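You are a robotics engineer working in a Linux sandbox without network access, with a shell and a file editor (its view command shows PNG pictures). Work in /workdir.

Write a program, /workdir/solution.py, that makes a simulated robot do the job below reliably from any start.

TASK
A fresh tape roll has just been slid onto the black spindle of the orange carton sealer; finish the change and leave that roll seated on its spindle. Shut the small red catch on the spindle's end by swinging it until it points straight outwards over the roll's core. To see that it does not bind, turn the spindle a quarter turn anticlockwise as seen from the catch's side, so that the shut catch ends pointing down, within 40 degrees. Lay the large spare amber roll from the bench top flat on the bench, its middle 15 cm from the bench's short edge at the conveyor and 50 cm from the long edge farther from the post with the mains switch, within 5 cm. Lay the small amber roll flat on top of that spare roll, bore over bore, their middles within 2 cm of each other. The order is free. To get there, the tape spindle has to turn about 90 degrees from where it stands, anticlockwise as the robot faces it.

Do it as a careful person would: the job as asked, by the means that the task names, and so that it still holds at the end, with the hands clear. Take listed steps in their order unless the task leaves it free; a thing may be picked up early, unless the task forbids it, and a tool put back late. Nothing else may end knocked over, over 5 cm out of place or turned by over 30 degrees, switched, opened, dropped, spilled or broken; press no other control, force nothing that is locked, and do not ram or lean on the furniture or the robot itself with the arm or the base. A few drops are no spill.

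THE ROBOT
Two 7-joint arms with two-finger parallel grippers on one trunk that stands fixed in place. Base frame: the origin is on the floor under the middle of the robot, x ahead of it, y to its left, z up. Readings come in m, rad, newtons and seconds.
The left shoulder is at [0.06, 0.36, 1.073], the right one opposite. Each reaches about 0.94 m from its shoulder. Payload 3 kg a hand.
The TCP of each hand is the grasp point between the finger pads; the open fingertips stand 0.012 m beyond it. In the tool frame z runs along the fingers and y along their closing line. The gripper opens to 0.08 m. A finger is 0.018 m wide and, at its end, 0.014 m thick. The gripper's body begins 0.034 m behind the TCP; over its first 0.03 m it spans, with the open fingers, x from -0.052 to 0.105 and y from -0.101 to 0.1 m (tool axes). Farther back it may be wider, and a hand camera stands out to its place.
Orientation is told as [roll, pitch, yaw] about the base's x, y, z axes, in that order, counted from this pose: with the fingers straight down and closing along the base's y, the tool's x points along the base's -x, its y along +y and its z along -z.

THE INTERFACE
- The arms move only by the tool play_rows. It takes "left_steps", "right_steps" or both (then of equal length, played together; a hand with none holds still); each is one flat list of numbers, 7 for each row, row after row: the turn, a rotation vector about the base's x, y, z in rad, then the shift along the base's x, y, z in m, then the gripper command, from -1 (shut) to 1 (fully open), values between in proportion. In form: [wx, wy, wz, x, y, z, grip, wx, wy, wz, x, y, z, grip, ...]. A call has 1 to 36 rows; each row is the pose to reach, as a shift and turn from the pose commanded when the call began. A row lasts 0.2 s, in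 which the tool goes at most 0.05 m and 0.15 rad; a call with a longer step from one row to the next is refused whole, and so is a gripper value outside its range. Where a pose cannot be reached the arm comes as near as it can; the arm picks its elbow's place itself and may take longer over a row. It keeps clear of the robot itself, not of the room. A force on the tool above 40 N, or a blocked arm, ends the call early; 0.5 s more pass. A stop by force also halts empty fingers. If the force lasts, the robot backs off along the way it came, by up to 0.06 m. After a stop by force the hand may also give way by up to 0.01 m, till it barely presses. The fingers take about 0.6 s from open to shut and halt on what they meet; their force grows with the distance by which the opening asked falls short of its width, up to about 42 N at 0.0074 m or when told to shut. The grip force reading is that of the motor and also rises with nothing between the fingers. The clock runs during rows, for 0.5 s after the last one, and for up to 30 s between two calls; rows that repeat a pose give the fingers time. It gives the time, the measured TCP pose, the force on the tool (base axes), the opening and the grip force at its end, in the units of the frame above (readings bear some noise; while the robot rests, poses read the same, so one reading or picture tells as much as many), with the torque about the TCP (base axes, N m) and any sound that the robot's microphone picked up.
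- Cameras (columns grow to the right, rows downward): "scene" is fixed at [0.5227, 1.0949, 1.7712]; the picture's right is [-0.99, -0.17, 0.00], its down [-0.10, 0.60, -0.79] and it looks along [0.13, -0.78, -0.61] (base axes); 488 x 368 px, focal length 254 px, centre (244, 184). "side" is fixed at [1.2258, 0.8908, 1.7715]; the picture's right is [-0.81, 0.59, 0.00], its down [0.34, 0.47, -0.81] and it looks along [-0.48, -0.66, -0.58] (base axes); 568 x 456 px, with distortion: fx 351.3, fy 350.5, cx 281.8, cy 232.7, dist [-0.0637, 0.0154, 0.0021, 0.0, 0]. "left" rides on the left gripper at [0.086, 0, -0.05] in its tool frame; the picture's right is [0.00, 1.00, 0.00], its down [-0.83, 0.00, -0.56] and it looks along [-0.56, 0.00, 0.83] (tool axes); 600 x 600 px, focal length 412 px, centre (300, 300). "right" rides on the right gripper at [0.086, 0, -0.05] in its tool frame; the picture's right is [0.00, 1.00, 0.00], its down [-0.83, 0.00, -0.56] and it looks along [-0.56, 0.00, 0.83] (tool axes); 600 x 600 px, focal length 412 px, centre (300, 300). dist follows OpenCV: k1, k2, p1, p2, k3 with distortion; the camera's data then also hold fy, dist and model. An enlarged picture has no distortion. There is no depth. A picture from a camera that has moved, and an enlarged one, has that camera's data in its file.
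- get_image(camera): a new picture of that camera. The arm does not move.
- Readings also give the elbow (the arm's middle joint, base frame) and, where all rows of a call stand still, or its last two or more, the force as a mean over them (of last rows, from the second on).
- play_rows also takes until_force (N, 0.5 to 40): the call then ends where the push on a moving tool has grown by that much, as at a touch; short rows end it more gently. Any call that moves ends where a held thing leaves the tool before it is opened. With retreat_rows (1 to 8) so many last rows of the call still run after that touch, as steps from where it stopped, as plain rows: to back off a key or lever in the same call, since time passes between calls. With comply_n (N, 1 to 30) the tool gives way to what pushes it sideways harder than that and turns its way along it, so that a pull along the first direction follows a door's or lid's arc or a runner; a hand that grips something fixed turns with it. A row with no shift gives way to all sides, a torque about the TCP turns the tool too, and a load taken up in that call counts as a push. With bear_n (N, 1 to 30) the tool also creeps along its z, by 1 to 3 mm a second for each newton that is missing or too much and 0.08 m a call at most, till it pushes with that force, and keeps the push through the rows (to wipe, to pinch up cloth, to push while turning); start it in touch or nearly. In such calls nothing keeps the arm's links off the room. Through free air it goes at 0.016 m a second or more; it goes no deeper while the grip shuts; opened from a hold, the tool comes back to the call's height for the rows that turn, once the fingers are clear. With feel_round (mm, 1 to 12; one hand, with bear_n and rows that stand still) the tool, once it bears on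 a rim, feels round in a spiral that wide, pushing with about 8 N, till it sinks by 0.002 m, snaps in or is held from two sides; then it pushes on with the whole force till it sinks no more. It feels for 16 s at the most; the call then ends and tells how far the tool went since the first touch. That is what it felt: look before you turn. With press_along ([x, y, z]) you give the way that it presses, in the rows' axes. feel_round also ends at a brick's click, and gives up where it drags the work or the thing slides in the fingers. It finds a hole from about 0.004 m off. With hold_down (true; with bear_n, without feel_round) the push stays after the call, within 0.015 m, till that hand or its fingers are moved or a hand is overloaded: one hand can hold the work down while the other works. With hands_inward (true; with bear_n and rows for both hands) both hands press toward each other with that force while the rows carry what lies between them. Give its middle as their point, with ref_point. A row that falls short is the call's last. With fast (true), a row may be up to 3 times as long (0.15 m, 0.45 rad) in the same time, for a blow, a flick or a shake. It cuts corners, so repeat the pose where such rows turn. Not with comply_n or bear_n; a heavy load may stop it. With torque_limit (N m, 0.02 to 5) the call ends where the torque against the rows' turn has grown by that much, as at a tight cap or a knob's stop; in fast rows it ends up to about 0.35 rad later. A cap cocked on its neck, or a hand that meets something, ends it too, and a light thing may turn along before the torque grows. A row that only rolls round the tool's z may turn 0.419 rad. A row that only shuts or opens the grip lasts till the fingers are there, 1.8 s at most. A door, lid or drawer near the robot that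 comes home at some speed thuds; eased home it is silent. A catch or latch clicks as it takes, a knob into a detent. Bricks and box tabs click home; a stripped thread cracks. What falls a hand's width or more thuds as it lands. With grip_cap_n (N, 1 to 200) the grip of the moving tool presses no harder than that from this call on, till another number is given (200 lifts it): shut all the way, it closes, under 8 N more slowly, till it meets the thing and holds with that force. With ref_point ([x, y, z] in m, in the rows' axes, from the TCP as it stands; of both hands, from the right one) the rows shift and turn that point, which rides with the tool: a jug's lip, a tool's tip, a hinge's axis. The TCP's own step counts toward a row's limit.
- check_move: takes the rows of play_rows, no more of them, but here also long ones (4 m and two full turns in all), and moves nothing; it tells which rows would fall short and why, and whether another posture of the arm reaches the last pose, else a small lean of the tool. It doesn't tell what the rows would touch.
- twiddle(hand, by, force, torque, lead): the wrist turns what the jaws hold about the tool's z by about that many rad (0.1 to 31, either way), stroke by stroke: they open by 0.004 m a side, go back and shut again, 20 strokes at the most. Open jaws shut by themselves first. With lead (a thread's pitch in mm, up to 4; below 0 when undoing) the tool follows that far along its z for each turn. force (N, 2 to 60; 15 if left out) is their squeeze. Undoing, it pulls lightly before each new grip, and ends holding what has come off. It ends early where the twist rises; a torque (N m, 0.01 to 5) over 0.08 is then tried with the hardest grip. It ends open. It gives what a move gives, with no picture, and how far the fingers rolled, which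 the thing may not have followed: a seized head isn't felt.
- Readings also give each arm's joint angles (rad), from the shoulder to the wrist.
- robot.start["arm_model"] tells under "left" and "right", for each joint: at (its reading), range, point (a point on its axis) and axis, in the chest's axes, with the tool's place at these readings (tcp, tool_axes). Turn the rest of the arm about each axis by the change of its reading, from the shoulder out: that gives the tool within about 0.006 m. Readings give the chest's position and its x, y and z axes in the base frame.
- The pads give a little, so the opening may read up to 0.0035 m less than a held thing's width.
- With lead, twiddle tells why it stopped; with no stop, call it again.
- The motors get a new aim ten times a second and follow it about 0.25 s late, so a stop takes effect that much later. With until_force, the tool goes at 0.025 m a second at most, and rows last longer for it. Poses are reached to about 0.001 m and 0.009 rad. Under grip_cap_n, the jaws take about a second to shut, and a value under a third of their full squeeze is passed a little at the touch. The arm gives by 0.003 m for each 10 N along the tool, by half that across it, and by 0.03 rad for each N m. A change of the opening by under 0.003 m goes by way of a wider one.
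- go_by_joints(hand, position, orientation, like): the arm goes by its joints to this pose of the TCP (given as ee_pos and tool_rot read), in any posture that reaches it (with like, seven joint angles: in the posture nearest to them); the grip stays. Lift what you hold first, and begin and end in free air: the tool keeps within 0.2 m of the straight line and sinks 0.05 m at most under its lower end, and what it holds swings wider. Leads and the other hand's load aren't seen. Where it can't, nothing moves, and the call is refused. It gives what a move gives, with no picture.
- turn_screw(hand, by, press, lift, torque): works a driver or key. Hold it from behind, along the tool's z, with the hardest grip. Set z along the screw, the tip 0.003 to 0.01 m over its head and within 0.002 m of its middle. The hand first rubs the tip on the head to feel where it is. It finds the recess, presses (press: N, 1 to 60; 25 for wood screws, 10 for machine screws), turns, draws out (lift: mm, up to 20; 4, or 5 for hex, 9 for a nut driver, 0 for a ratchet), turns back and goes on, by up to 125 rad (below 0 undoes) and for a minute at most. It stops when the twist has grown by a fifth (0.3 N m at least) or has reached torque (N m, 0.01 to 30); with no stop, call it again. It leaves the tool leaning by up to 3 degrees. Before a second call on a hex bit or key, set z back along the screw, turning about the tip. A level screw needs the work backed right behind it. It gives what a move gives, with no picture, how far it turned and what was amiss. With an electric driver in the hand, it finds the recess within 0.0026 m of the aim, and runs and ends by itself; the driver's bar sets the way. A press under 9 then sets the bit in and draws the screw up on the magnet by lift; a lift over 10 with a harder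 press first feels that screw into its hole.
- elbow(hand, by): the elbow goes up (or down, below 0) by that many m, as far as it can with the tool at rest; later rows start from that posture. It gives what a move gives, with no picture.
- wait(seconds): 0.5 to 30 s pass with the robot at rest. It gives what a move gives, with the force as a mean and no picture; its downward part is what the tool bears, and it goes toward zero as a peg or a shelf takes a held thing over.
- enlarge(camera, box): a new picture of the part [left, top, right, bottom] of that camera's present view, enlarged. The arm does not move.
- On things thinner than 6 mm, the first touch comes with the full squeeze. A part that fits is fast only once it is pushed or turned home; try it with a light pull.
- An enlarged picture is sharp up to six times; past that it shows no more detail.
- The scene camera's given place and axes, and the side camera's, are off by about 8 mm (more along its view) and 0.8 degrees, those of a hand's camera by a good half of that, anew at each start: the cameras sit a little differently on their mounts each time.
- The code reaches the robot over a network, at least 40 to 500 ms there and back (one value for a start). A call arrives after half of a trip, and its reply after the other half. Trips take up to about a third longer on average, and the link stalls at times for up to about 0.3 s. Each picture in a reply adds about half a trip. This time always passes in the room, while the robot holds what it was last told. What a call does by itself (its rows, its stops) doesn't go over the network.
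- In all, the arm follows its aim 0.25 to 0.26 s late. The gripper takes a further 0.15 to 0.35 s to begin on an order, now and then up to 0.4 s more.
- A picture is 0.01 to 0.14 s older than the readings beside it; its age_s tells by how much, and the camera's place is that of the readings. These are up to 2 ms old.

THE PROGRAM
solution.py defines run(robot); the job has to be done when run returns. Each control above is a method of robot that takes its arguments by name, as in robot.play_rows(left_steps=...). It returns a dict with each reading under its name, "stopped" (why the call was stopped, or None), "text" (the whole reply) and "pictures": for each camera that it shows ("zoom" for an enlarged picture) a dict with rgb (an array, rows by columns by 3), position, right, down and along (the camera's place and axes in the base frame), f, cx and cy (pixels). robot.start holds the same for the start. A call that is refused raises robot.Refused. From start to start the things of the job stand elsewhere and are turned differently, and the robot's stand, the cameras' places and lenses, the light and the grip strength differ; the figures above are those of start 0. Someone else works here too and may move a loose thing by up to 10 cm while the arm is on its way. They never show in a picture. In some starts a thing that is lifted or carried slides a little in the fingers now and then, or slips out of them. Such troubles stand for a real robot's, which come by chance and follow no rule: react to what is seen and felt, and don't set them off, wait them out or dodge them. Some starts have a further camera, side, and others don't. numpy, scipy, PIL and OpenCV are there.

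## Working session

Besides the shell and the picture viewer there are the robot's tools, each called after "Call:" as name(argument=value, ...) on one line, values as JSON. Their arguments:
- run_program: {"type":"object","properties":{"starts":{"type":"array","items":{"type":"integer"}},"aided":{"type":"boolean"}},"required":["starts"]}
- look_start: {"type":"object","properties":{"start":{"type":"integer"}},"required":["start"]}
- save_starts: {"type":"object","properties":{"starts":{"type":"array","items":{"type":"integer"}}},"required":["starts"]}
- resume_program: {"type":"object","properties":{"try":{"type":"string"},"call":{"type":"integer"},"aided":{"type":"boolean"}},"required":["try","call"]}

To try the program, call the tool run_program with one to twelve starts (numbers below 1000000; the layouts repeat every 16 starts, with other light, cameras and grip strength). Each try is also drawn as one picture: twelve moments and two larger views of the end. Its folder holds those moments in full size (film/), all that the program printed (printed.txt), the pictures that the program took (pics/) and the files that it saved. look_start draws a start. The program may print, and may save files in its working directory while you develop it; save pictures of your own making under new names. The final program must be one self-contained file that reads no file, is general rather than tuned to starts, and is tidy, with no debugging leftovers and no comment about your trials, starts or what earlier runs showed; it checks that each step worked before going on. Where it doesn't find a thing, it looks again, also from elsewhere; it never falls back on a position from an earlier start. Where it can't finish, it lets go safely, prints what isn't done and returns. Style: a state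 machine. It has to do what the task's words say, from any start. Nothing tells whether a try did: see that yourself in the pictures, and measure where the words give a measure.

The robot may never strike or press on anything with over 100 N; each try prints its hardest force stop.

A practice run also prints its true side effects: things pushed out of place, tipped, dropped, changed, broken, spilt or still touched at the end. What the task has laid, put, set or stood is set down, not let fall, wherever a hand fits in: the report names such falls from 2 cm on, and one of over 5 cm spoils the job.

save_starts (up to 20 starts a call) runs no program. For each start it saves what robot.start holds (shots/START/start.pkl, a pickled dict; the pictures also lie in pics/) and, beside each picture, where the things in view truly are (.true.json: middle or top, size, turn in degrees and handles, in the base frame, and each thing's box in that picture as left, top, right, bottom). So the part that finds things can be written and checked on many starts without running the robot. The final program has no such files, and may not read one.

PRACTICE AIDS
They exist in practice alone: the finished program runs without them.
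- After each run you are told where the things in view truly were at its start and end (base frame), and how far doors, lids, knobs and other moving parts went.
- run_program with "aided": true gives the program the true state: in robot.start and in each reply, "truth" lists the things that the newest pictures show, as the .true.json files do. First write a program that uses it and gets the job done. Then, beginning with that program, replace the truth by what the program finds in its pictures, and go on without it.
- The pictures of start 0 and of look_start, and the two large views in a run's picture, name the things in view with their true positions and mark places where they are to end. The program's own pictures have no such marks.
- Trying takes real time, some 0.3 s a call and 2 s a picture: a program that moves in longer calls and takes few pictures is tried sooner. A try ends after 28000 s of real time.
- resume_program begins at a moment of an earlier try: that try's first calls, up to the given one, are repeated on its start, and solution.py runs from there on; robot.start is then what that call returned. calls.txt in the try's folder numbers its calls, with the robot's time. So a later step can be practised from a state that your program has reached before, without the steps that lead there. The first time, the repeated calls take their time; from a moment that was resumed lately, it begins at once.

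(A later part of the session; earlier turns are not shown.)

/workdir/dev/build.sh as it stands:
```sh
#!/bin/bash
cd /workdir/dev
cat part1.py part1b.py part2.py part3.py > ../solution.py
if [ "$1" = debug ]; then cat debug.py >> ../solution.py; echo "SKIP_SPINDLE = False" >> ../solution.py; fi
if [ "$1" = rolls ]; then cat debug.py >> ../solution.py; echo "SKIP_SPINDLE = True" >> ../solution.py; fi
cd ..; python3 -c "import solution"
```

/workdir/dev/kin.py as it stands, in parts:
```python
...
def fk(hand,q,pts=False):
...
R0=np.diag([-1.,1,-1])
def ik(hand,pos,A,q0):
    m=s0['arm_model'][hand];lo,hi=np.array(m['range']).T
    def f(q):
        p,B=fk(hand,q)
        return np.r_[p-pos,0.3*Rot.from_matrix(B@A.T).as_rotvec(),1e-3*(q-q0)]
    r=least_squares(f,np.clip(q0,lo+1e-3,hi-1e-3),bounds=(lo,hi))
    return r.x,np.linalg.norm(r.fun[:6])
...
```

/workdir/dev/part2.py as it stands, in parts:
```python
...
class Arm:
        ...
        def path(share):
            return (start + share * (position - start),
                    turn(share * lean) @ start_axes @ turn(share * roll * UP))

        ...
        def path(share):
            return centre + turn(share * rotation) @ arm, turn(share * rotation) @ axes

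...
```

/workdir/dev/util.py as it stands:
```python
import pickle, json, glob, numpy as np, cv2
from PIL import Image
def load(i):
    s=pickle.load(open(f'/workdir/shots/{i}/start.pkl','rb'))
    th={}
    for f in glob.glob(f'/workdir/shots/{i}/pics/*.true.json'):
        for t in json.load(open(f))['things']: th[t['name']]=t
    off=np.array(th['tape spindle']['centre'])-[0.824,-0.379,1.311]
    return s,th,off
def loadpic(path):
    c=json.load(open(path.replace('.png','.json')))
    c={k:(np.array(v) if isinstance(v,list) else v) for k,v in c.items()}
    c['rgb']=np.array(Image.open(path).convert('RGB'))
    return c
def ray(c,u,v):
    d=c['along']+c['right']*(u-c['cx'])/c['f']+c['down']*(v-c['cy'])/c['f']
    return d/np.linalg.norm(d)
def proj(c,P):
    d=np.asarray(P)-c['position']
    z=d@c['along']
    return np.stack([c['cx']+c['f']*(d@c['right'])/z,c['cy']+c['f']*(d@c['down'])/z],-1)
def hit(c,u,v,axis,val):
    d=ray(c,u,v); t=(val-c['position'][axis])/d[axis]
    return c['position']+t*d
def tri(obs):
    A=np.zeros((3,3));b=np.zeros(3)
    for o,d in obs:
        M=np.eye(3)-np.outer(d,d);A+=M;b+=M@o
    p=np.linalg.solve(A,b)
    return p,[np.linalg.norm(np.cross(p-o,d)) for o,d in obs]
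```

```bash
cd /workdir && cat dev/kin.py && sed -n 1,200p dev/dryr.py; python3 - <<'E'
import pickle
s=pickle.load(open('/workdir/shots/8/start.pkl','rb'))
for k,v in s['arm_model']['right'].items(): print(k,v)
E
```

```text
from util import *
from scipy.spatial.transform import Rotation as Rot
from scipy.optimize import least_squares
s0=load(0)[0]
CH=np.array([0,0,1.073])
def fk(hand,q,pts=False):
    m=s0['arm_model'][hand]
    R=np.eye(3);t=np.zeros(3);P=[]
    for a,p,ax,qq in zip(m['at'],m['point'],m['axis'],q):
        ax=np.array(ax)/np.linalg.norm(ax);p=np.array(p)
        P.append(R@p+t+CH)
        Rj=Rot.from_rotvec(ax*(qq-a)).as_matrix()
        t=t+R@(p-Rj@p);R=R@Rj
    pos=R@np.array(m['tcp'])+t+CH
    A=R@np.array(m['tool_axes']).T
    return (pos,A,np.array(P)) if pts else (pos,A)
R0=np.diag([-1.,1,-1])
def ik(hand,pos,A,q0):
    m=s0['arm_model'][hand];lo,hi=np.array(m['range']).T
    def f(q):
        p,B=fk(hand,q)
        return np.r_[p-pos,0.3*Rot.from_matrix(B@A.T).as_rotvec(),1e-3*(q-q0)]
    r=least_squares(f,np.clip(q0,lo+1e-3,hi-1e-3),bounds=(lo,hi))
    return r.x,np.linalg.norm(r.fun[:6])
if __name__=='__main__':
    np.set_printoptions(precision=3,suppress=True,linewidth=200)
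    q0=np.array([0,1.0,0,1.0,0,1.0,0])
    # wrist distance for grips: azimuth a of grip point from near side, tilt about closing axis
    sh=np.array([.06,.36,1.073])
    for name,rad,z in [('large',.0715,.745),('small',.0465,.793)]:
      for goal in [(0.88,0.47),(0.93,0.47),(0.93,0.42)]:
        print(name,goal)
        for a in [0,30,45,60,90]:
            row=[]
            for tilt in [0,10,20,30,45]:
                out=np.array([-np.cos(np.radians(a)),np.sin(np.radians(a))*-1,0])
                pos=np.r_[goal,z]+rad*out
                tang=np.cross([0,0,1],out); 
                if tang[0]<0: tang=-tang
                zt=np.cos(np.radians(tilt))*np.array([0,0,-1])+np.sin(np.radians(tilt))*tang
                w=pos-0.207*zt
                v=w-sh; al=v@zt; pr=np.sqrt(v@v-al*al)-0.088
                row.append(np.hypot(al,pr))
            print('  ',a,np.array(row))
    print(fk('left',s0['left_joint angles'],True))
"""Kinematic dry run of SpindleJob."""
import t9, sys, io, contextlib
from t9 import *
from dry import module
m=s0['arm_model']['right']; LO,HI=np.array(m['range']).T
t9.AT=np.array(m['at']);t9.PT=np.array(m['point']);AX=np.array(m['axis']);t9.AX=AX/np.linalg.norm(AX,axis=1)[:,None]
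t9.TCP=np.array(m['tcp']);t9.TA=np.array(m['tool_axes']).T
def step(q,pos,A,it=4):
    for _ in range(it):
        p,B,J=fkj(q)
        E=A@B.T; e=np.r_[pos-p,0.5*np.array([E[2,1]-E[1,2],E[0,2]-E[2,0],E[1,0]-E[0,1]])]
        for k in range(3):
            dq=J.T@np.linalg.solve(J@J.T+1e-4*np.eye(6),e)
            out=((q<=LO+1e-6)&(dq<0))|((q>=HI-1e-6)&(dq>0))
            if not out.any(): break
            J=J*~out
        q=np.clip(q+dq*min(1,0.3/(np.abs(dq).max()+1e-9)),LO,HI)
    return q
import os
ODD=int(os.environ.get('ODD',0))
STARTS=[load(i)[0]['right_joint angles'] for i in range(16)]
if os.environ.get('ONLY'): STARTS=[STARTS[int(os.environ['ONLY'])]]*16
def odd(rng):
    while True:
        p=rng.uniform([.29,-.56,1.43],[.53,-.1,1.49]); a=rng.uniform(-2,2)
        q=step(np.array([a,rng.uniform(-.6,.6),-a,1.3,0,2.1,0.]),p,R0,it=25); pp,A,P=fk('right',q,True)
        if np.linalg.norm(pp-p)<1e-3 and np.abs(A-R0).max()<0.01 and P[3][2]>1.33: return q
class Fake:
    class Refused(Exception): pass
    def __init__(s,S,rng,wild):
        s.S=S; s.start={k:v for k,v in s0.items() if k!='pictures'}; s.rng=rng; s.ext=[]; s.trace=[]; s.gap=0.08
        s.q=np.array(STARTS[rng.integers(16)],float) if not ODD else odd(rng)
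        s.start.update(s.reply())
        c=np.array([0.798+0.05*rng.integers(2),-0.379-0.05*rng.integers(2),1.309])+wild*rng.uniform(-.03,.03,3)
        s.face=S.Face(S.LARGE,c,S.unit(-S.AHEAD+rng.normal(0,0.01+0.03*wild,3)))
        s.angle=np.pi+wild*rng.uniform(-.3,.3); s.open=(100+wild*rng.uniform(-20,20))*S.DEG; s.gap=0.08; s.qs=[]; s.short=0; s.trace=[]
    def reply(s):
        p,A,_=fkj(s.q); s.trace.append((p.round(3),s.q.round(2),fk('right',s.q,True)[2][3]))
        return {'right_ee_pos':p,'right_tool_rot':Rot.from_matrix(A@R0).as_euler('xyz'),'right_ft_force':[0,0,0.],'right_finger_gap':s.gap,'right_joint angles':list(s.q),'stopped':None}
    def play_rows(s,right_steps,until_force=None):
        rows=np.reshape(right_steps,(-1,7)); p0,A0,_=fkj(s.q)
        for r in rows:
            s.q=step(s.q,p0+r[3:6],Rot.from_rotvec(r[:3]).as_matrix()@A0,it=3); s.qs.append(s.q)
        if np.linalg.norm(fkj(s.q)[0]-p0-r[3:6])>0.003: s.short+=1
        s.gap=max((r[6]+1)*0.04,0.006)
        if until_force==18:
            if s.open>0.1: s.open=0
            else: s.angle=1.5*np.pi
        return s.reply()
    def go_by_joints(s,hand,position,orientation,like):
        q=step(np.array(like),np.array(position),Rot.from_euler('xyz',orientation).as_matrix()@R0,it=20)
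        for t in np.linspace(0,1,12):
            p,A,P=fk('right',s.q+t*(q-s.q),True); s.ext.append(np.r_[p,P[5]])
        s.q=q; return s.reply()
def trial(S,seed,wild,verbose=False):
    rng=np.random.default_rng(seed); R=Fake(S,rng,wild); n=[0]
    S.Arm.look=lambda self:None
    def flf(view,normal,points,span):
        return R.face._replace(centre=R.face.centre+rng.normal(0,[.008,.004,.004]),normal=S.unit(R.face.normal+rng.normal(0,.02,3))) if span>0.1 else R.face
    S.find_large_face=flf
    S.calibrate=lambda sg:(np.zeros(6),R.face,1.0)
    S.find_catch=lambda v,f:S.Spindle(f.centre+S.SPINDLE_END*f.normal,f.normal,R.angle,R.open)
    out=io.StringIO()
    with contextlib.redirect_stdout(out):
        arm=S.Arm(R,'right'); arm.go(np.array([float(os.environ.get('X',0)) or arm.position[0],-0.38,arm.position[2]])); R.qs=[]; done=S.SpindleJob(arm).run()
    Q=np.array(R.qs)
    if verbose:
        for t in R.trace: print(*t)
    return dict(seed=seed,done=done,short=R.short,msgs=out.getvalue().split('\n')[:2] if out.getvalue() else [],elo=np.min(R.ext,0),ehi=np.max(R.ext,0),lo=Q.min(0),hi=Q.max(0))
def work(a): return trial(work.S,*a)
def summary(res):
    print('n',len(res),'failed',sum(not r['done'] for r in res),'setbacks',sum(bool(r['msgs']) for r in res),'short',sum(r['short']>0 for r in res))
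    print('  lo',np.min([r['lo'] for r in res],0),'median',np.median([r['lo'] for r in res],0)); print('  hi',np.max([r['hi'] for r in res],0),'median',np.median([r['hi'] for r in res],0))
    print('  tcp, wrist on joint paths',np.min([r['elo'] for r in res],0),np.max([r['ehi'] for r in res],0))
    for r in [r for r in res if r['msgs']][:4]: print('  ',r['seed'],r['done'],r['msgs'])
if __name__=='__main__':
    from multiprocessing import Pool
    work.S=module(sys.argv[1]); n=int(sys.argv[2]); wild=float(sys.argv[3])
    if n<0: print(trial(work.S,-n,wild,True)); sys.exit()
    with Pool(2) as P: summary(P.map(work,[(i,wild) for i in range(n)]))
at [-0.63251, 0.33301, 1.63712, 0.9985, -0.39497, 2.12913, 0.79116]
range [[-2.86234, 2.86234], [-1.72788, 1.72788], [-2.86234, 2.86234], [0.10472, 3.03687], [-2.86234, 2.86234], [-0.57596, 3.12414], [-3.64774, 2.07694]]
point [[0.06, -0.36, 0.0], [0.06, -0.36, 0.0], [0.1433, -0.4211, 0.2986], [0.1878, -0.3516, 0.3004], [0.4109, -0.1711, 0.5685], [0.4109, -0.1711, 0.5685], [0.4728, -0.1085, 0.4616]]
axis [[0.0, 0.0, 1.0], [0.5912, 0.8065, 0.0], [0.2637, -0.1933, 0.9451], [-0.7997, 0.504, 0.3262], [0.5962, 0.603, 0.5301], [-0.7111, 0.7031, 0.0], [0.0003, 0.0002, -1.0]]
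slides [False, False, False, False, False, False, False]
tcp [0.4729, -0.1085, 0.3616]
tool_axes [[-1.0, 0.0002, -0.0003], [0.0002, 1.0, 0.0002], [0.0003, 0.0002, -1.0]]
```

```bash
cd /workdir/dev && python3 - <<'E'
import pickle,glob,numpy as np
from kin import *
np.set_printoptions(precision=2,suppress=True,linewidth=200)
for d in sorted(glob.glob('../shots/2??/start.pkl')):
    s=pickle.load(open(d,'rb'))
    print(d.split('/')[2], np.array(s['right_ee_pos']), np.array(s['right_joint angles']), np.array(s['left_ee_pos']), np.array(s['left_joint angles']))
a=np.array([-1.44, 0.681, 2.274, 1.271, -0.656, 2.238, 0.515])
for b in ([0.733, -0.77, -0.717, 2.37, -2.517, 0.283, 2.056],[1.011, -1.019, -0.888, 2.44, -2.351, 0.489, 1.646],[-1.84,1.25,2.09,2.4,-2.55,0.7,1.5],[-2.41,0.77,2.42,2.37, -2.517, 0.283, 2.056]):
    print(b)
    for t in np.linspace(0,1,9):
        p,A,P=fk('right',a+t*(np.array(b)-a),True); print('  ',p,P[5],P[3])
E
```

```text
200 [ 0.3  -0.55  1.43] [-0.49 -0.51 -0.1   1.59 -0.05  2.06 -0.6 ] [0.3  0.15 1.48] [ 0.49 -0.38  0.13  1.35  0.06  2.17  0.65]
201 [ 0.31 -0.14  1.48] [ 0.52 -0.32  0.14  1.26  0.05  2.19  0.68] [0.43 0.23 1.43] [ 0.11 -0.28  0.17  1.39  0.05  2.02  0.29]
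202 [ 0.32 -0.11  1.48] [ 0.65 -0.27  0.08  1.24  0.03  2.17  0.74] [0.29 0.17 1.48] [ 0.51 -0.42  0.09  1.35  0.05  2.21  0.62]
203 [ 0.47 -0.13  1.43] [ 0.33 -0.01  0.19  1.09  0.    2.05  0.52] [0.42 0.25 1.43] [ 0.1  -0.33  0.14  1.44  0.05  2.03  0.26]
204 [ 0.32 -0.11  1.49] [ 0.44 -0.23  0.24  1.15  0.07  2.21  0.71] [0.29 0.17 1.49] [ 0.34 -0.4   0.19  1.3   0.09  2.24  0.58]
205 [ 0.32 -0.11  1.43] [ 0.56 -0.38  0.13  1.49  0.05  2.03  0.71] [0.31 0.13 1.43] [ 0.42 -0.43  0.19  1.52  0.09  2.04  0.64]
206 [ 0.32 -0.1   1.48] [ 0.29 -0.23  0.35  1.17  0.1   2.19  0.69] [0.43 0.22 1.43] [ 0.14 -0.27  0.15  1.38  0.04  2.02  0.31]
207 [ 0.31 -0.12  1.47] [ 0.53 -0.3   0.15  1.28  0.05  2.16  0.7 ] [0.37 0.18 1.43] [ 0.35 -0.38  0.11  1.49  0.05  2.03  0.47]
208 [ 0.3  -0.55  1.43] [-0.46 -0.51 -0.11  1.59 -0.06  2.06 -0.58] [0.45 0.36 1.43] [ 0.08 -0.27 -0.06  1.39 -0.02  2.02  0.02]
209 [ 0.3  -0.55  1.46] [-0.42 -0.44 -0.13  1.43 -0.07  2.15 -0.58] [0.28 0.18 1.49] [ 0.45 -0.42  0.12  1.31  0.06  2.25  0.6 ]
210 [ 0.29 -0.57  1.43] [-0.5  -0.52 -0.13  1.59 -0.07  2.06 -0.65] [0.29 0.16 1.48] [ 0.48 -0.41  0.13  1.36  0.06  2.19  0.63]
211 [ 0.29 -0.56  1.43] [-0.49 -0.51 -0.12  1.59 -0.07  2.06 -0.62] [0.45 0.17 1.43] [ 0.33 -0.13  0.1   1.25  0.01  2.03  0.43]
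212 [ 0.32 -0.09  1.43] [ 0.55 -0.32  0.17  1.43  0.06  2.03  0.74] [0.31 0.13 1.43] [ 0.53 -0.42  0.14  1.52  0.06  2.04  0.68]
213 [ 0.32 -0.11  1.43] [ 0.56 -0.37  0.14  1.48  0.06  2.03  0.71] [0.52 0.19 1.43] [ 0.22  0.06  0.14  1.   -0.01  2.08  0.35]
214 [ 0.32 -0.09  1.43] [ 0.56 -0.32  0.17  1.43  0.06  2.03  0.74] [0.37 0.18 1.43] [ 0.32 -0.37  0.14  1.48  0.06  2.03  0.47]
215 [ 0.32 -0.11  1.43] [ 0.57 -0.37  0.13  1.48  0.05  2.03  0.71] [0.31 0.13 1.46] [ 0.52 -0.38  0.13  1.4   0.06  2.11  0.68]
216 [ 0.39 -0.62  1.31] [-0.6  -0.39 -0.05  1.87 -0.02  1.66 -0.65] [0.42 0.24 1.43] [ 0.16 -0.31  0.11  1.42  0.04  2.02  0.28]
217 [ 0.29 -0.57  1.43] [-0.42 -0.52 -0.17  1.59 -0.09  2.06 -0.61] [0.31 0.14 1.43] [ 0.47 -0.45  0.15  1.54  0.07  2.05  0.64]
218 [ 0.31 -0.55  1.46] [-0.39 -0.47 -0.14  1.48 -0.07  2.12 -0.56] [0.43 0.23 1.43] [ 0.15 -0.29  0.13  1.41  0.04  2.02  0.29]
219 [ 0.3  -0.55  1.43] [-0.41 -0.52 -0.15  1.59 -0.08  2.06 -0.58] [0.31 0.13 1.49] [ 0.51 -0.28  0.16  1.21  0.05  2.21  0.69]
[0.733, -0.77, -0.717, 2.37, -2.517, 0.283, 2.056]
   [ 0.47 -0.38  1.43] [ 0.4  -0.42  1.64] [ 0.14 -0.51  1.35]
   [ 0.58 -0.32  1.35] [ 0.49 -0.28  1.55] [ 0.18 -0.45  1.36]
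   [ 0.65 -0.28  1.3 ] [ 0.51 -0.19  1.45] [ 0.19 -0.39  1.37]
   [ 0.68 -0.26  1.31] [ 0.51 -0.15  1.4 ] [ 0.17 -0.34  1.38]
   [ 0.68 -0.26  1.37] [ 0.48 -0.16  1.39] [ 0.12 -0.32  1.39]
   [ 0.65 -0.27  1.42] [ 0.44 -0.21  1.41] [ 0.07 -0.33  1.4 ]
   [ 0.62 -0.31  1.45] [ 0.39 -0.28  1.43] [ 0.01 -0.37  1.4 ]
   [ 0.58 -0.36  1.41] [ 0.36 -0.38  1.42] [-0.03 -0.43  1.38]
   [ 0.56 -0.38  1.31] [ 0.35 -0.46  1.36] [-0.03 -0.52  1.34]
[1.011, -1.019, -0.888, 2.44, -2.351, 0.489, 1.646]
   [ 0.47 -0.38  1.43] [ 0.4  -0.42  1.64] [ 0.14 -0.51  1.35]
   [ 0.57 -0.3   1.34] [ 0.48 -0.26  1.54] [ 0.18 -0.44  1.37]
   [ 0.63 -0.26  1.3 ] [ 0.5  -0.15  1.45] [ 0.18 -0.37  1.38]
   [ 0.64 -0.24  1.33] [ 0.47 -0.11  1.41] [ 0.14 -0.32  1.39]
   [ 0.62 -0.24  1.41] [ 0.43 -0.13  1.42] [ 0.08 -0.31  1.4 ]
   [ 0.58 -0.27  1.48] [ 0.37 -0.19  1.45] [ 0.01 -0.34  1.4 ]
   [ 0.55 -0.34  1.51] [ 0.33 -0.29  1.47] [-0.04 -0.41  1.38]
   [ 0.54 -0.39  1.45] [ 0.32 -0.4   1.43] [-0.05 -0.5   1.34]
   [ 0.56 -0.38  1.31] [ 0.35 -0.47  1.32] [-0.01 -0.6   1.28]
[-1.84, 1.25, 2.09, 2.4, -2.55, 0.7, 1.5]
   [ 0.47 -0.38  1.43] [ 0.4  -0.42  1.64] [ 0.14 -0.51  1.35]
   [ 0.53 -0.43  1.41] [ 0.42 -0.44  1.6 ] [ 0.14 -0.53  1.34]
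   [ 0.58 -0.48  1.39] [ 0.43 -0.45  1.56] [ 0.13 -0.56  1.32]
   [ 0.61 -0.51  1.38] [ 0.44 -0.46  1.51] [ 0.12 -0.58  1.31]
   [ 0.64 -0.53  1.37] [ 0.44 -0.47  1.47] [ 0.11 -0.6   1.29]
   [ 0.65 -0.52  1.36] [ 0.44 -0.48  1.42] [ 0.1  -0.61  1.27]
   [ 0.65 -0.49  1.35] [ 0.43 -0.48  1.37] [ 0.08 -0.63  1.25]
   [ 0.63 -0.45  1.34] [ 0.41 -0.48  1.33] [ 0.07 -0.64  1.23]
   [ 0.6  -0.39  1.31] [ 0.39 -0.47  1.29] [ 0.05 -0.66  1.21]
[-2.41, 0.77, 2.42, 2.37, -2.517, 0.283, 2.056]
   [ 0.47 -0.38  1.43] [ 0.4  -0.42  1.64] [ 0.14 -0.51  1.35]
   [ 0.53 -0.42  1.43] [ 0.4  -0.42  1.62] [ 0.12 -0.52  1.35]
   [ 0.57 -0.47  1.44] [ 0.4  -0.42  1.59] [ 0.1  -0.53  1.35]
   [ 0.59 -0.5   1.46] [ 0.4  -0.43  1.55] [ 0.08 -0.53  1.35]
   [ 0.6  -0.5   1.48] [ 0.4  -0.43  1.52] [ 0.06 -0.54  1.35]
   [ 0.61 -0.49  1.48] [ 0.39 -0.44  1.48] [ 0.03 -0.54  1.35]
   [ 0.61 -0.45  1.45] [ 0.38 -0.45  1.44] [ 0.01 -0.53  1.35]
   [ 0.59 -0.41  1.4 ] [ 0.37 -0.45  1.4 ] [-0.01 -0.53  1.34]
   [ 0.56 -0.38  1.31] [ 0.35 -0.46  1.36] [-0.03 -0.52  1.34]
```

Call:
save_starts(starts=[220,221,222,223,224,225,226,227,228,229,230,231,232,233,234,235,236,237,238,239])

```text
shots/220: start.pkl, pics/000_scene.true.json, pics/000_right.true.json, pics/000_left.true.json, pics/000_side.true.json
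shots/221: start.pkl, pics/000_scene.true.json, pics/000_right.true.json, pics/000_left.true.json, pics/000_side.true.json
shots/222: start.pkl, pics/000_scene.true.json, pics/000_right.true.json, pics/000_left.true.json, pics/000_side.true.json
shots/223: start.pkl, pics/000_scene.true.json, pics/000_right.true.json, pics/000_left.true.json, pics/000_side.true.json
shots/224: start.pkl, pics/000_scene.true.json, pics/000_right.true.json, pics/000_left.true.json, pics/000_side.true.json
shots/225: start.pkl, pics/000_scene.true.json, pics/000_right.true.json, pics/000_left.true.json, pics/000_side.true.json
shots/226: start.pkl, pics/000_scene.true.json, pics/000_right.true.json, pics/000_left.true.json, pics/000_side.true.json
shots/227: start.pkl, pics/000_scene.true.json, pics/000_right.true.json, pics/000_left.true.json, pics/000_side.true.json
shots/228: start.pkl, pics/000_scene.true.json, pics/000_right.true.json, pics/000_left.true.json, pics/000_side.true.json
shots/229: start.pkl, pics/000_scene.true.json, pics/000_right.true.json, pics/000_left.true.json, pics/000_side.true.json
shots/230: start.pkl, pics/000_scene.true.json, pics/000_right.true.json, pics/000_left.true.json, pics/000_side.true.json
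shots/231: start.pkl, pics/000_scene.true.json, pics/000_right.true.json, pics/000_left.true.json, pics/000_side.true.json
shots/232: start.pkl, pics/000_scene.true.json, pics/000_right.true.json, pics/000_left.true.json, pics/000_side.true.json
shots/233: start.pkl, pics/000_scene.true.json, pics/000_right.true.json, pics/000_left.true.json, pics/000_side.true.json
shots/234: start.pkl, pics/000_scene.true.json, pics/000_right.true.json, pics/000_left.true.json, pics/000_side.true.json
shots/235: start.pkl, pics/000_scene.true.json, pics/000_right.true.json, pics/000_left.true.json, pics/000_side.true.json
shots/236: start.pkl, pics/000_scene.true.json, pics/000_right.true.json, pics/000_left.true.json, pics/000_side.true.json
shots/237: start.pkl, pics/000_scene.true.json, pics/000_right.true.json, pics/000_left.true.json, pics/000_side.true.json
shots/238: start.pkl, pics/000_scene.true.json, pics/000_right.true.json, pics/000_left.true.json, pics/000_side.true.json
shots/239: start.pkl, pics/000_scene.true.json, pics/000_right.true.json, pics/000_left.true.json, pics/000_side.true.json
```

Call:
save_starts(starts=[240,241,242,243,244,245,246,247,248,249,250,251,252,253,254,255,256,257,258,259])

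```text
shots/240: start.pkl, pics/000_scene.true.json, pics/000_right.true.json, pics/000_left.true.json, pics/000_side.true.json
shots/241: start.pkl, pics/000_scene.true.json, pics/000_right.true.json, pics/000_left.true.json, pics/000_side.true.json
shots/242: start.pkl, pics/000_scene.true.json, pics/000_right.true.json, pics/000_left.true.json, pics/000_side.true.json
shots/243: start.pkl, pics/000_scene.true.json, pics/000_right.true.json, pics/000_left.true.json, pics/000_side.true.json
shots/244: start.pkl, pics/000_scene.true.json, pics/000_right.true.json, pics/000_left.true.json, pics/000_side.true.json
shots/245: start.pkl, pics/000_scene.true.json, pics/000_right.true.json, pics/000_left.true.json, pics/000_side.true.json
shots/246: start.pkl, pics/000_scene.true.json, pics/000_right.true.json, pics/000_left.true.json, pics/000_side.true.json
shots/247: start.pkl, pics/000_scene.true.json, pics/000_right.true.json, pics/000_left.true.json, pics/000_side.true.json
shots/248: start.pkl, pics/000_scene.true.json, pics/000_right.true.json, pics/000_left.true.json, pics/000_side.true.json
shots/249: start.pkl, pics/000_scene.true.json, pics/000_right.true.json, pics/000_left.true.json, pics/000_side.true.json
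shots/250: start.pkl, pics/000_scene.true.json, pics/000_right.true.json, pics/000_left.true.json, pics/000_side.true.json
shots/251: start.pkl, pics/000_scene.true.json, pics/000_right.true.json, pics/000_left.true.json, pics/000_side.true.json
shots/252: start.pkl, pics/000_scene.true.json, pics/000_right.true.json, pics/000_left.true.json, pics/000_side.true.json
shots/253: start.pkl, pics/000_scene.true.json, pics/000_right.true.json, pics/000_left.true.json, pics/000_side.true.json
shots/254: start.pkl, pics/000_scene.true.json, pics/000_right.true.json, pics/000_left.true.json, pics/000_side.true.json
shots/255: start.pkl, pics/000_scene.true.json, pics/000_right.true.json, pics/000_left.true.json, pics/000_side.true.json
shots/256: start.pkl, pics/000_scene.true.json, pics/000_right.true.json, pics/000_left.true.json, pics/000_side.true.json
shots/257: start.pkl, pics/000_scene.true.json, pics/000_right.true.json, pics/000_left.true.json, pics/000_side.true.json
shots/258: start.pkl, pics/000_scene.true.json, pics/000_right.true.json, pics/000_left.true.json, pics/000_side.true.json
shots/259: start.pkl, pics/000_scene.true.json, pics/000_right.true.json, pics/000_left.true.json, pics/000_side.true.json
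```

Call:
save_starts(starts=[260,261,262,263,264,265,266,267,268,269,270,271,272,273,274,275,276,277,278,279])

```text
shots/260: start.pkl, pics/000_scene.true.json, pics/000_right.true.json, pics/000_left.true.json, pics/000_side.true.json
shots/261: start.pkl, pics/000_scene.true.json, pics/000_right.true.json, pics/000_left.true.json, pics/000_side.true.json
shots/262: start.pkl, pics/000_scene.true.json, pics/000_right.true.json, pics/000_left.true.json, pics/000_side.true.json
shots/263: start.pkl, pics/000_scene.true.json, pics/000_right.true.json, pics/000_left.true.json, pics/000_side.true.json
shots/264: start.pkl, pics/000_scene.true.json, pics/000_right.true.json, pics/000_left.true.json, pics/000_side.true.json
shots/265: start.pkl, pics/000_scene.true.json, pics/000_right.true.json, pics/000_left.true.json, pics/000_side.true.json
shots/266: start.pkl, pics/000_scene.true.json, pics/000_right.true.json, pics/000_left.true.json, pics/000_side.true.json
shots/267: start.pkl, pics/000_scene.true.json, pics/000_right.true.json, pics/000_left.true.json, pics/000_side.true.json
shots/268: start.pkl, pics/000_scene.true.json, pics/000_right.true.json, pics/000_left.true.json, pics/000_side.true.json
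shots/269: start.pkl, pics/000_scene.true.json, pics/000_right.true.json, pics/000_left.true.json, pics/000_side.true.json
shots/270: start.pkl, pics/000_scene.true.json, pics/000_right.true.json, pics/000_left.true.json, pics/000_side.true.json
shots/271: start.pkl, pics/000_scene.true.json, pics/000_right.true.json, pics/000_left.true.json, pics/000_side.true.json
shots/272: start.pkl, pics/000_scene.true.json, pics/000_right.true.json, pics/000_left.true.json, pics/000_side.true.json
shots/273: start.pkl, pics/000_scene.true.json, pics/000_right.true.json, pics/000_left.true.json, pics/000_side.true.json
shots/274: start.pkl, pics/000_scene.true.json, pics/000_right.true.json, pics/000_left.true.json, pics/000_side.true.json
shots/275: start.pkl, pics/000_scene.true.json, pics/000_right.true.json, pics/000_left.true.json, pics/000_side.true.json
shots/276: start.pkl, pics/000_scene.true.json, pics/000_right.true.json, pics/000_left.true.json, pics/000_side.true.json
shots/277: start.pkl, pics/000_scene.true.json, pics/000_right.true.json, pics/000_left.true.json, pics/000_side.true.json
shots/278: start.pkl, pics/000_scene.true.json, pics/000_right.true.json, pics/000_left.true.json, pics/000_side.true.json
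shots/279: start.pkl, pics/000_scene.true.json, pics/000_right.true.json, pics/000_left.true.json, pics/000_side.true.json
```

```bash
cd /workdir/dev && cat > starts.py <<'E'
import pickle,glob,numpy as np
np.set_printoptions(precision=2,suppress=True,linewidth=200)
rows=[]
for d in sorted(glob.glob('../shots/*/start.pkl'), key=lambda s:int(s.split('/')[2])):
    s=pickle.load(open(d,'rb'))
    rows.append((int(d.split('/')[2]),)+tuple(np.array(s[k]) for k in ('right_ee_pos','right_joint angles','left_ee_pos','left_joint angles','right_tool_rot','left_tool_rot')))
print(len(rows))
for n,rp,rq,lp,lq,rr,lr in rows:
    if abs(rq[2])>0.4 or abs(lq[2])>0.4 or min(rp[2],lp[2])<1.42 or max(rp[2],lp[2])>1.51 or rp[0]>0.49 or lp[0]>0.55 or np.abs(rr).max()>0.02 or np.abs(lr).max()>0.02 or lp[1]>0.3 or rp[1]<-0.58 or min(rp[0],lp[0])<0.27:
        print(n,rp,rq,lp,lq)
E
python3 starts.py; python3 - <<'E'
import sys; sys.path.insert(0,'/workdir/dev')
from kin import *
np.set_printoptions(precision=2,suppress=True,linewidth=200)
a=np.array([-1.44, 0.681, 2.274, 1.271, -0.656, 2.238, 0.515])
for pos in ([0.47,-0.38,1.434],[0.35,-0.38,1.434],[0.4,-0.45,1.40]):
  for like in ([0,-0.4,0,1.5,0,2.1,0],[0.4,-0.5,-0.4,1.5,0,2.1,0]):
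    b,e=ik('right',np.array(pos),R0,np.array(like,float)); print(pos,b)
    T=np.array([np.r_[fk('right',a+t*(b-a),True)[0],fk('right',a+t*(b-a),True)[2][5]] for t in np.linspace(0,1,21)])
    print('   ',T.min(0),T.max(0))
E
```

```text
116
8 [ 0.47 -0.11  1.43] [-0.63  0.33  1.64  1.   -0.39  2.13  0.79] [0.31 0.13 1.48] [ 0.5  -0.29  0.16  1.23  0.06  2.2   0.69]
208 [ 0.3  -0.55  1.43] [-0.46 -0.51 -0.11  1.59 -0.06  2.06 -0.58] [0.45 0.36 1.43] [ 0.08 -0.27 -0.06  1.39 -0.02  2.02  0.02]
216 [ 0.39 -0.62  1.31] [-0.6  -0.39 -0.05  1.87 -0.02  1.66 -0.65] [0.42 0.24 1.43] [ 0.16 -0.31  0.11  1.42  0.04  2.02  0.28]
224 [ 0.32 -0.09  1.43] [ 0.55 -0.33  0.17  1.44  0.06  2.03  0.73] [0.45 0.36 1.43] [ 0.06 -0.27 -0.04  1.39 -0.01  2.02  0.01]
248 [ 0.39 -0.62  1.31] [-0.57 -0.39 -0.07  1.87 -0.03  1.66 -0.64] [0.28 0.18 1.48] [ 0.47 -0.46  0.11  1.4   0.06  2.2   0.6 ]
[0.47, -0.38, 1.434] [-0.01 -0.22 -0.03  1.34 -0.01  2.02 -0.04]
    [ 0.47 -0.38  1.29  0.38 -0.42  1.51] [ 0.55 -0.29  1.43  0.54 -0.26  1.64]
[0.47, -0.38, 1.434] [ 0.43 -0.24 -0.36  1.33 -0.09  2.03  0.03]
    [ 0.47 -0.38  1.28  0.38 -0.42  1.5 ] [ 0.55 -0.26  1.43  0.54 -0.22  1.64]
[0.35, -0.38, 1.434] [-0.01 -0.55 -0.03  1.63 -0.02  2.07 -0.04]
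    [ 0.35 -0.38  1.29  0.26 -0.42  1.5 ] [ 0.52 -0.27  1.43  0.51 -0.2   1.64]
[0.35, -0.38, 1.434] [ 0.38 -0.58 -0.22  1.62 -0.14  2.08  0.12]
    [ 0.35 -0.38  1.29  0.26 -0.42  1.5 ] [ 0.52 -0.23  1.43  0.51 -0.16  1.64]
[0.4, -0.45, 1.4] [-0.04 -0.46 -0.14  1.66 -0.07  1.94 -0.18]
    [ 0.4  -0.45  1.27  0.31 -0.43  1.48] [ 0.54 -0.29  1.43  0.53 -0.24  1.64]
[0.4, -0.45, 1.4] [ 0.37 -0.51 -0.37  1.66 -0.2   1.96 -0.03]
    [ 0.4  -0.45  1.27  0.31 -0.45  1.48] [ 0.54 -0.27  1.43  0.52 -0.19  1.64]
```

```bash
cd /workdir && dev/build.sh && awk 'length>100' solution.py | wc -l && grep -n -i -E "debug|truth|open\(|pickle|trial|TODO" solution.py; grep -n "#" solution.py | cut -c1-130; cmp solution.py dev/v024.py && echo same; python3 -m pyflakes solution.py 2>&1 | head; python3 -c "print([ (n, n%16) for n in (216,248,208,20001,20004,20006,20014,20015,20002,20003,20005,20007)])"
```

```text
0
21:# The hand, in its tool frame.
30:# The tape rolls: radius of the amber face, and the opening with which its wall is taken.
39:# The spindle and its catch. The catch is a bar with a fin on it: two boxes, each given by its
40:# spans along the catch, across it and out from the spindle's end, counted from the pivot.
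50:# The job: the spare roll's distances from the short edge and the far long edge of the bench.
96:# ---------------------------------------------------------------------------------- pictures
157:# ------------------------------------------------------------------------------------- rolls
347:# ------------------------------------------------------------------------------------- catch
415:# ------------------------------------------------------------------------------------- bench
492:# -------------------------------------------------------------------------------------- arms
678:# ------------------------------------------------------------------------ the job at the sealer
785:# ------------------------------------------------------------------------- the job on the bench
828:    ELBOW_OUT = [-1.4, 0.8, 1.1, 2.3, -1.5, 0.9, -1.6]  # Keeps the wrist bent at a near roll.
1033:        freedoms = 5 if self.roll is LARGE else 4  # Only the heavy roll can sag between the pads.
same
python3.13: No module named pyflakes
[(216, 8), (248, 8), (208, 0), (20001, 1), (20004, 4), (20006, 6), (20014, 14), (20015, 15), (20002, 2), (20003, 3), (20005, 5), (20007, 7)]
```

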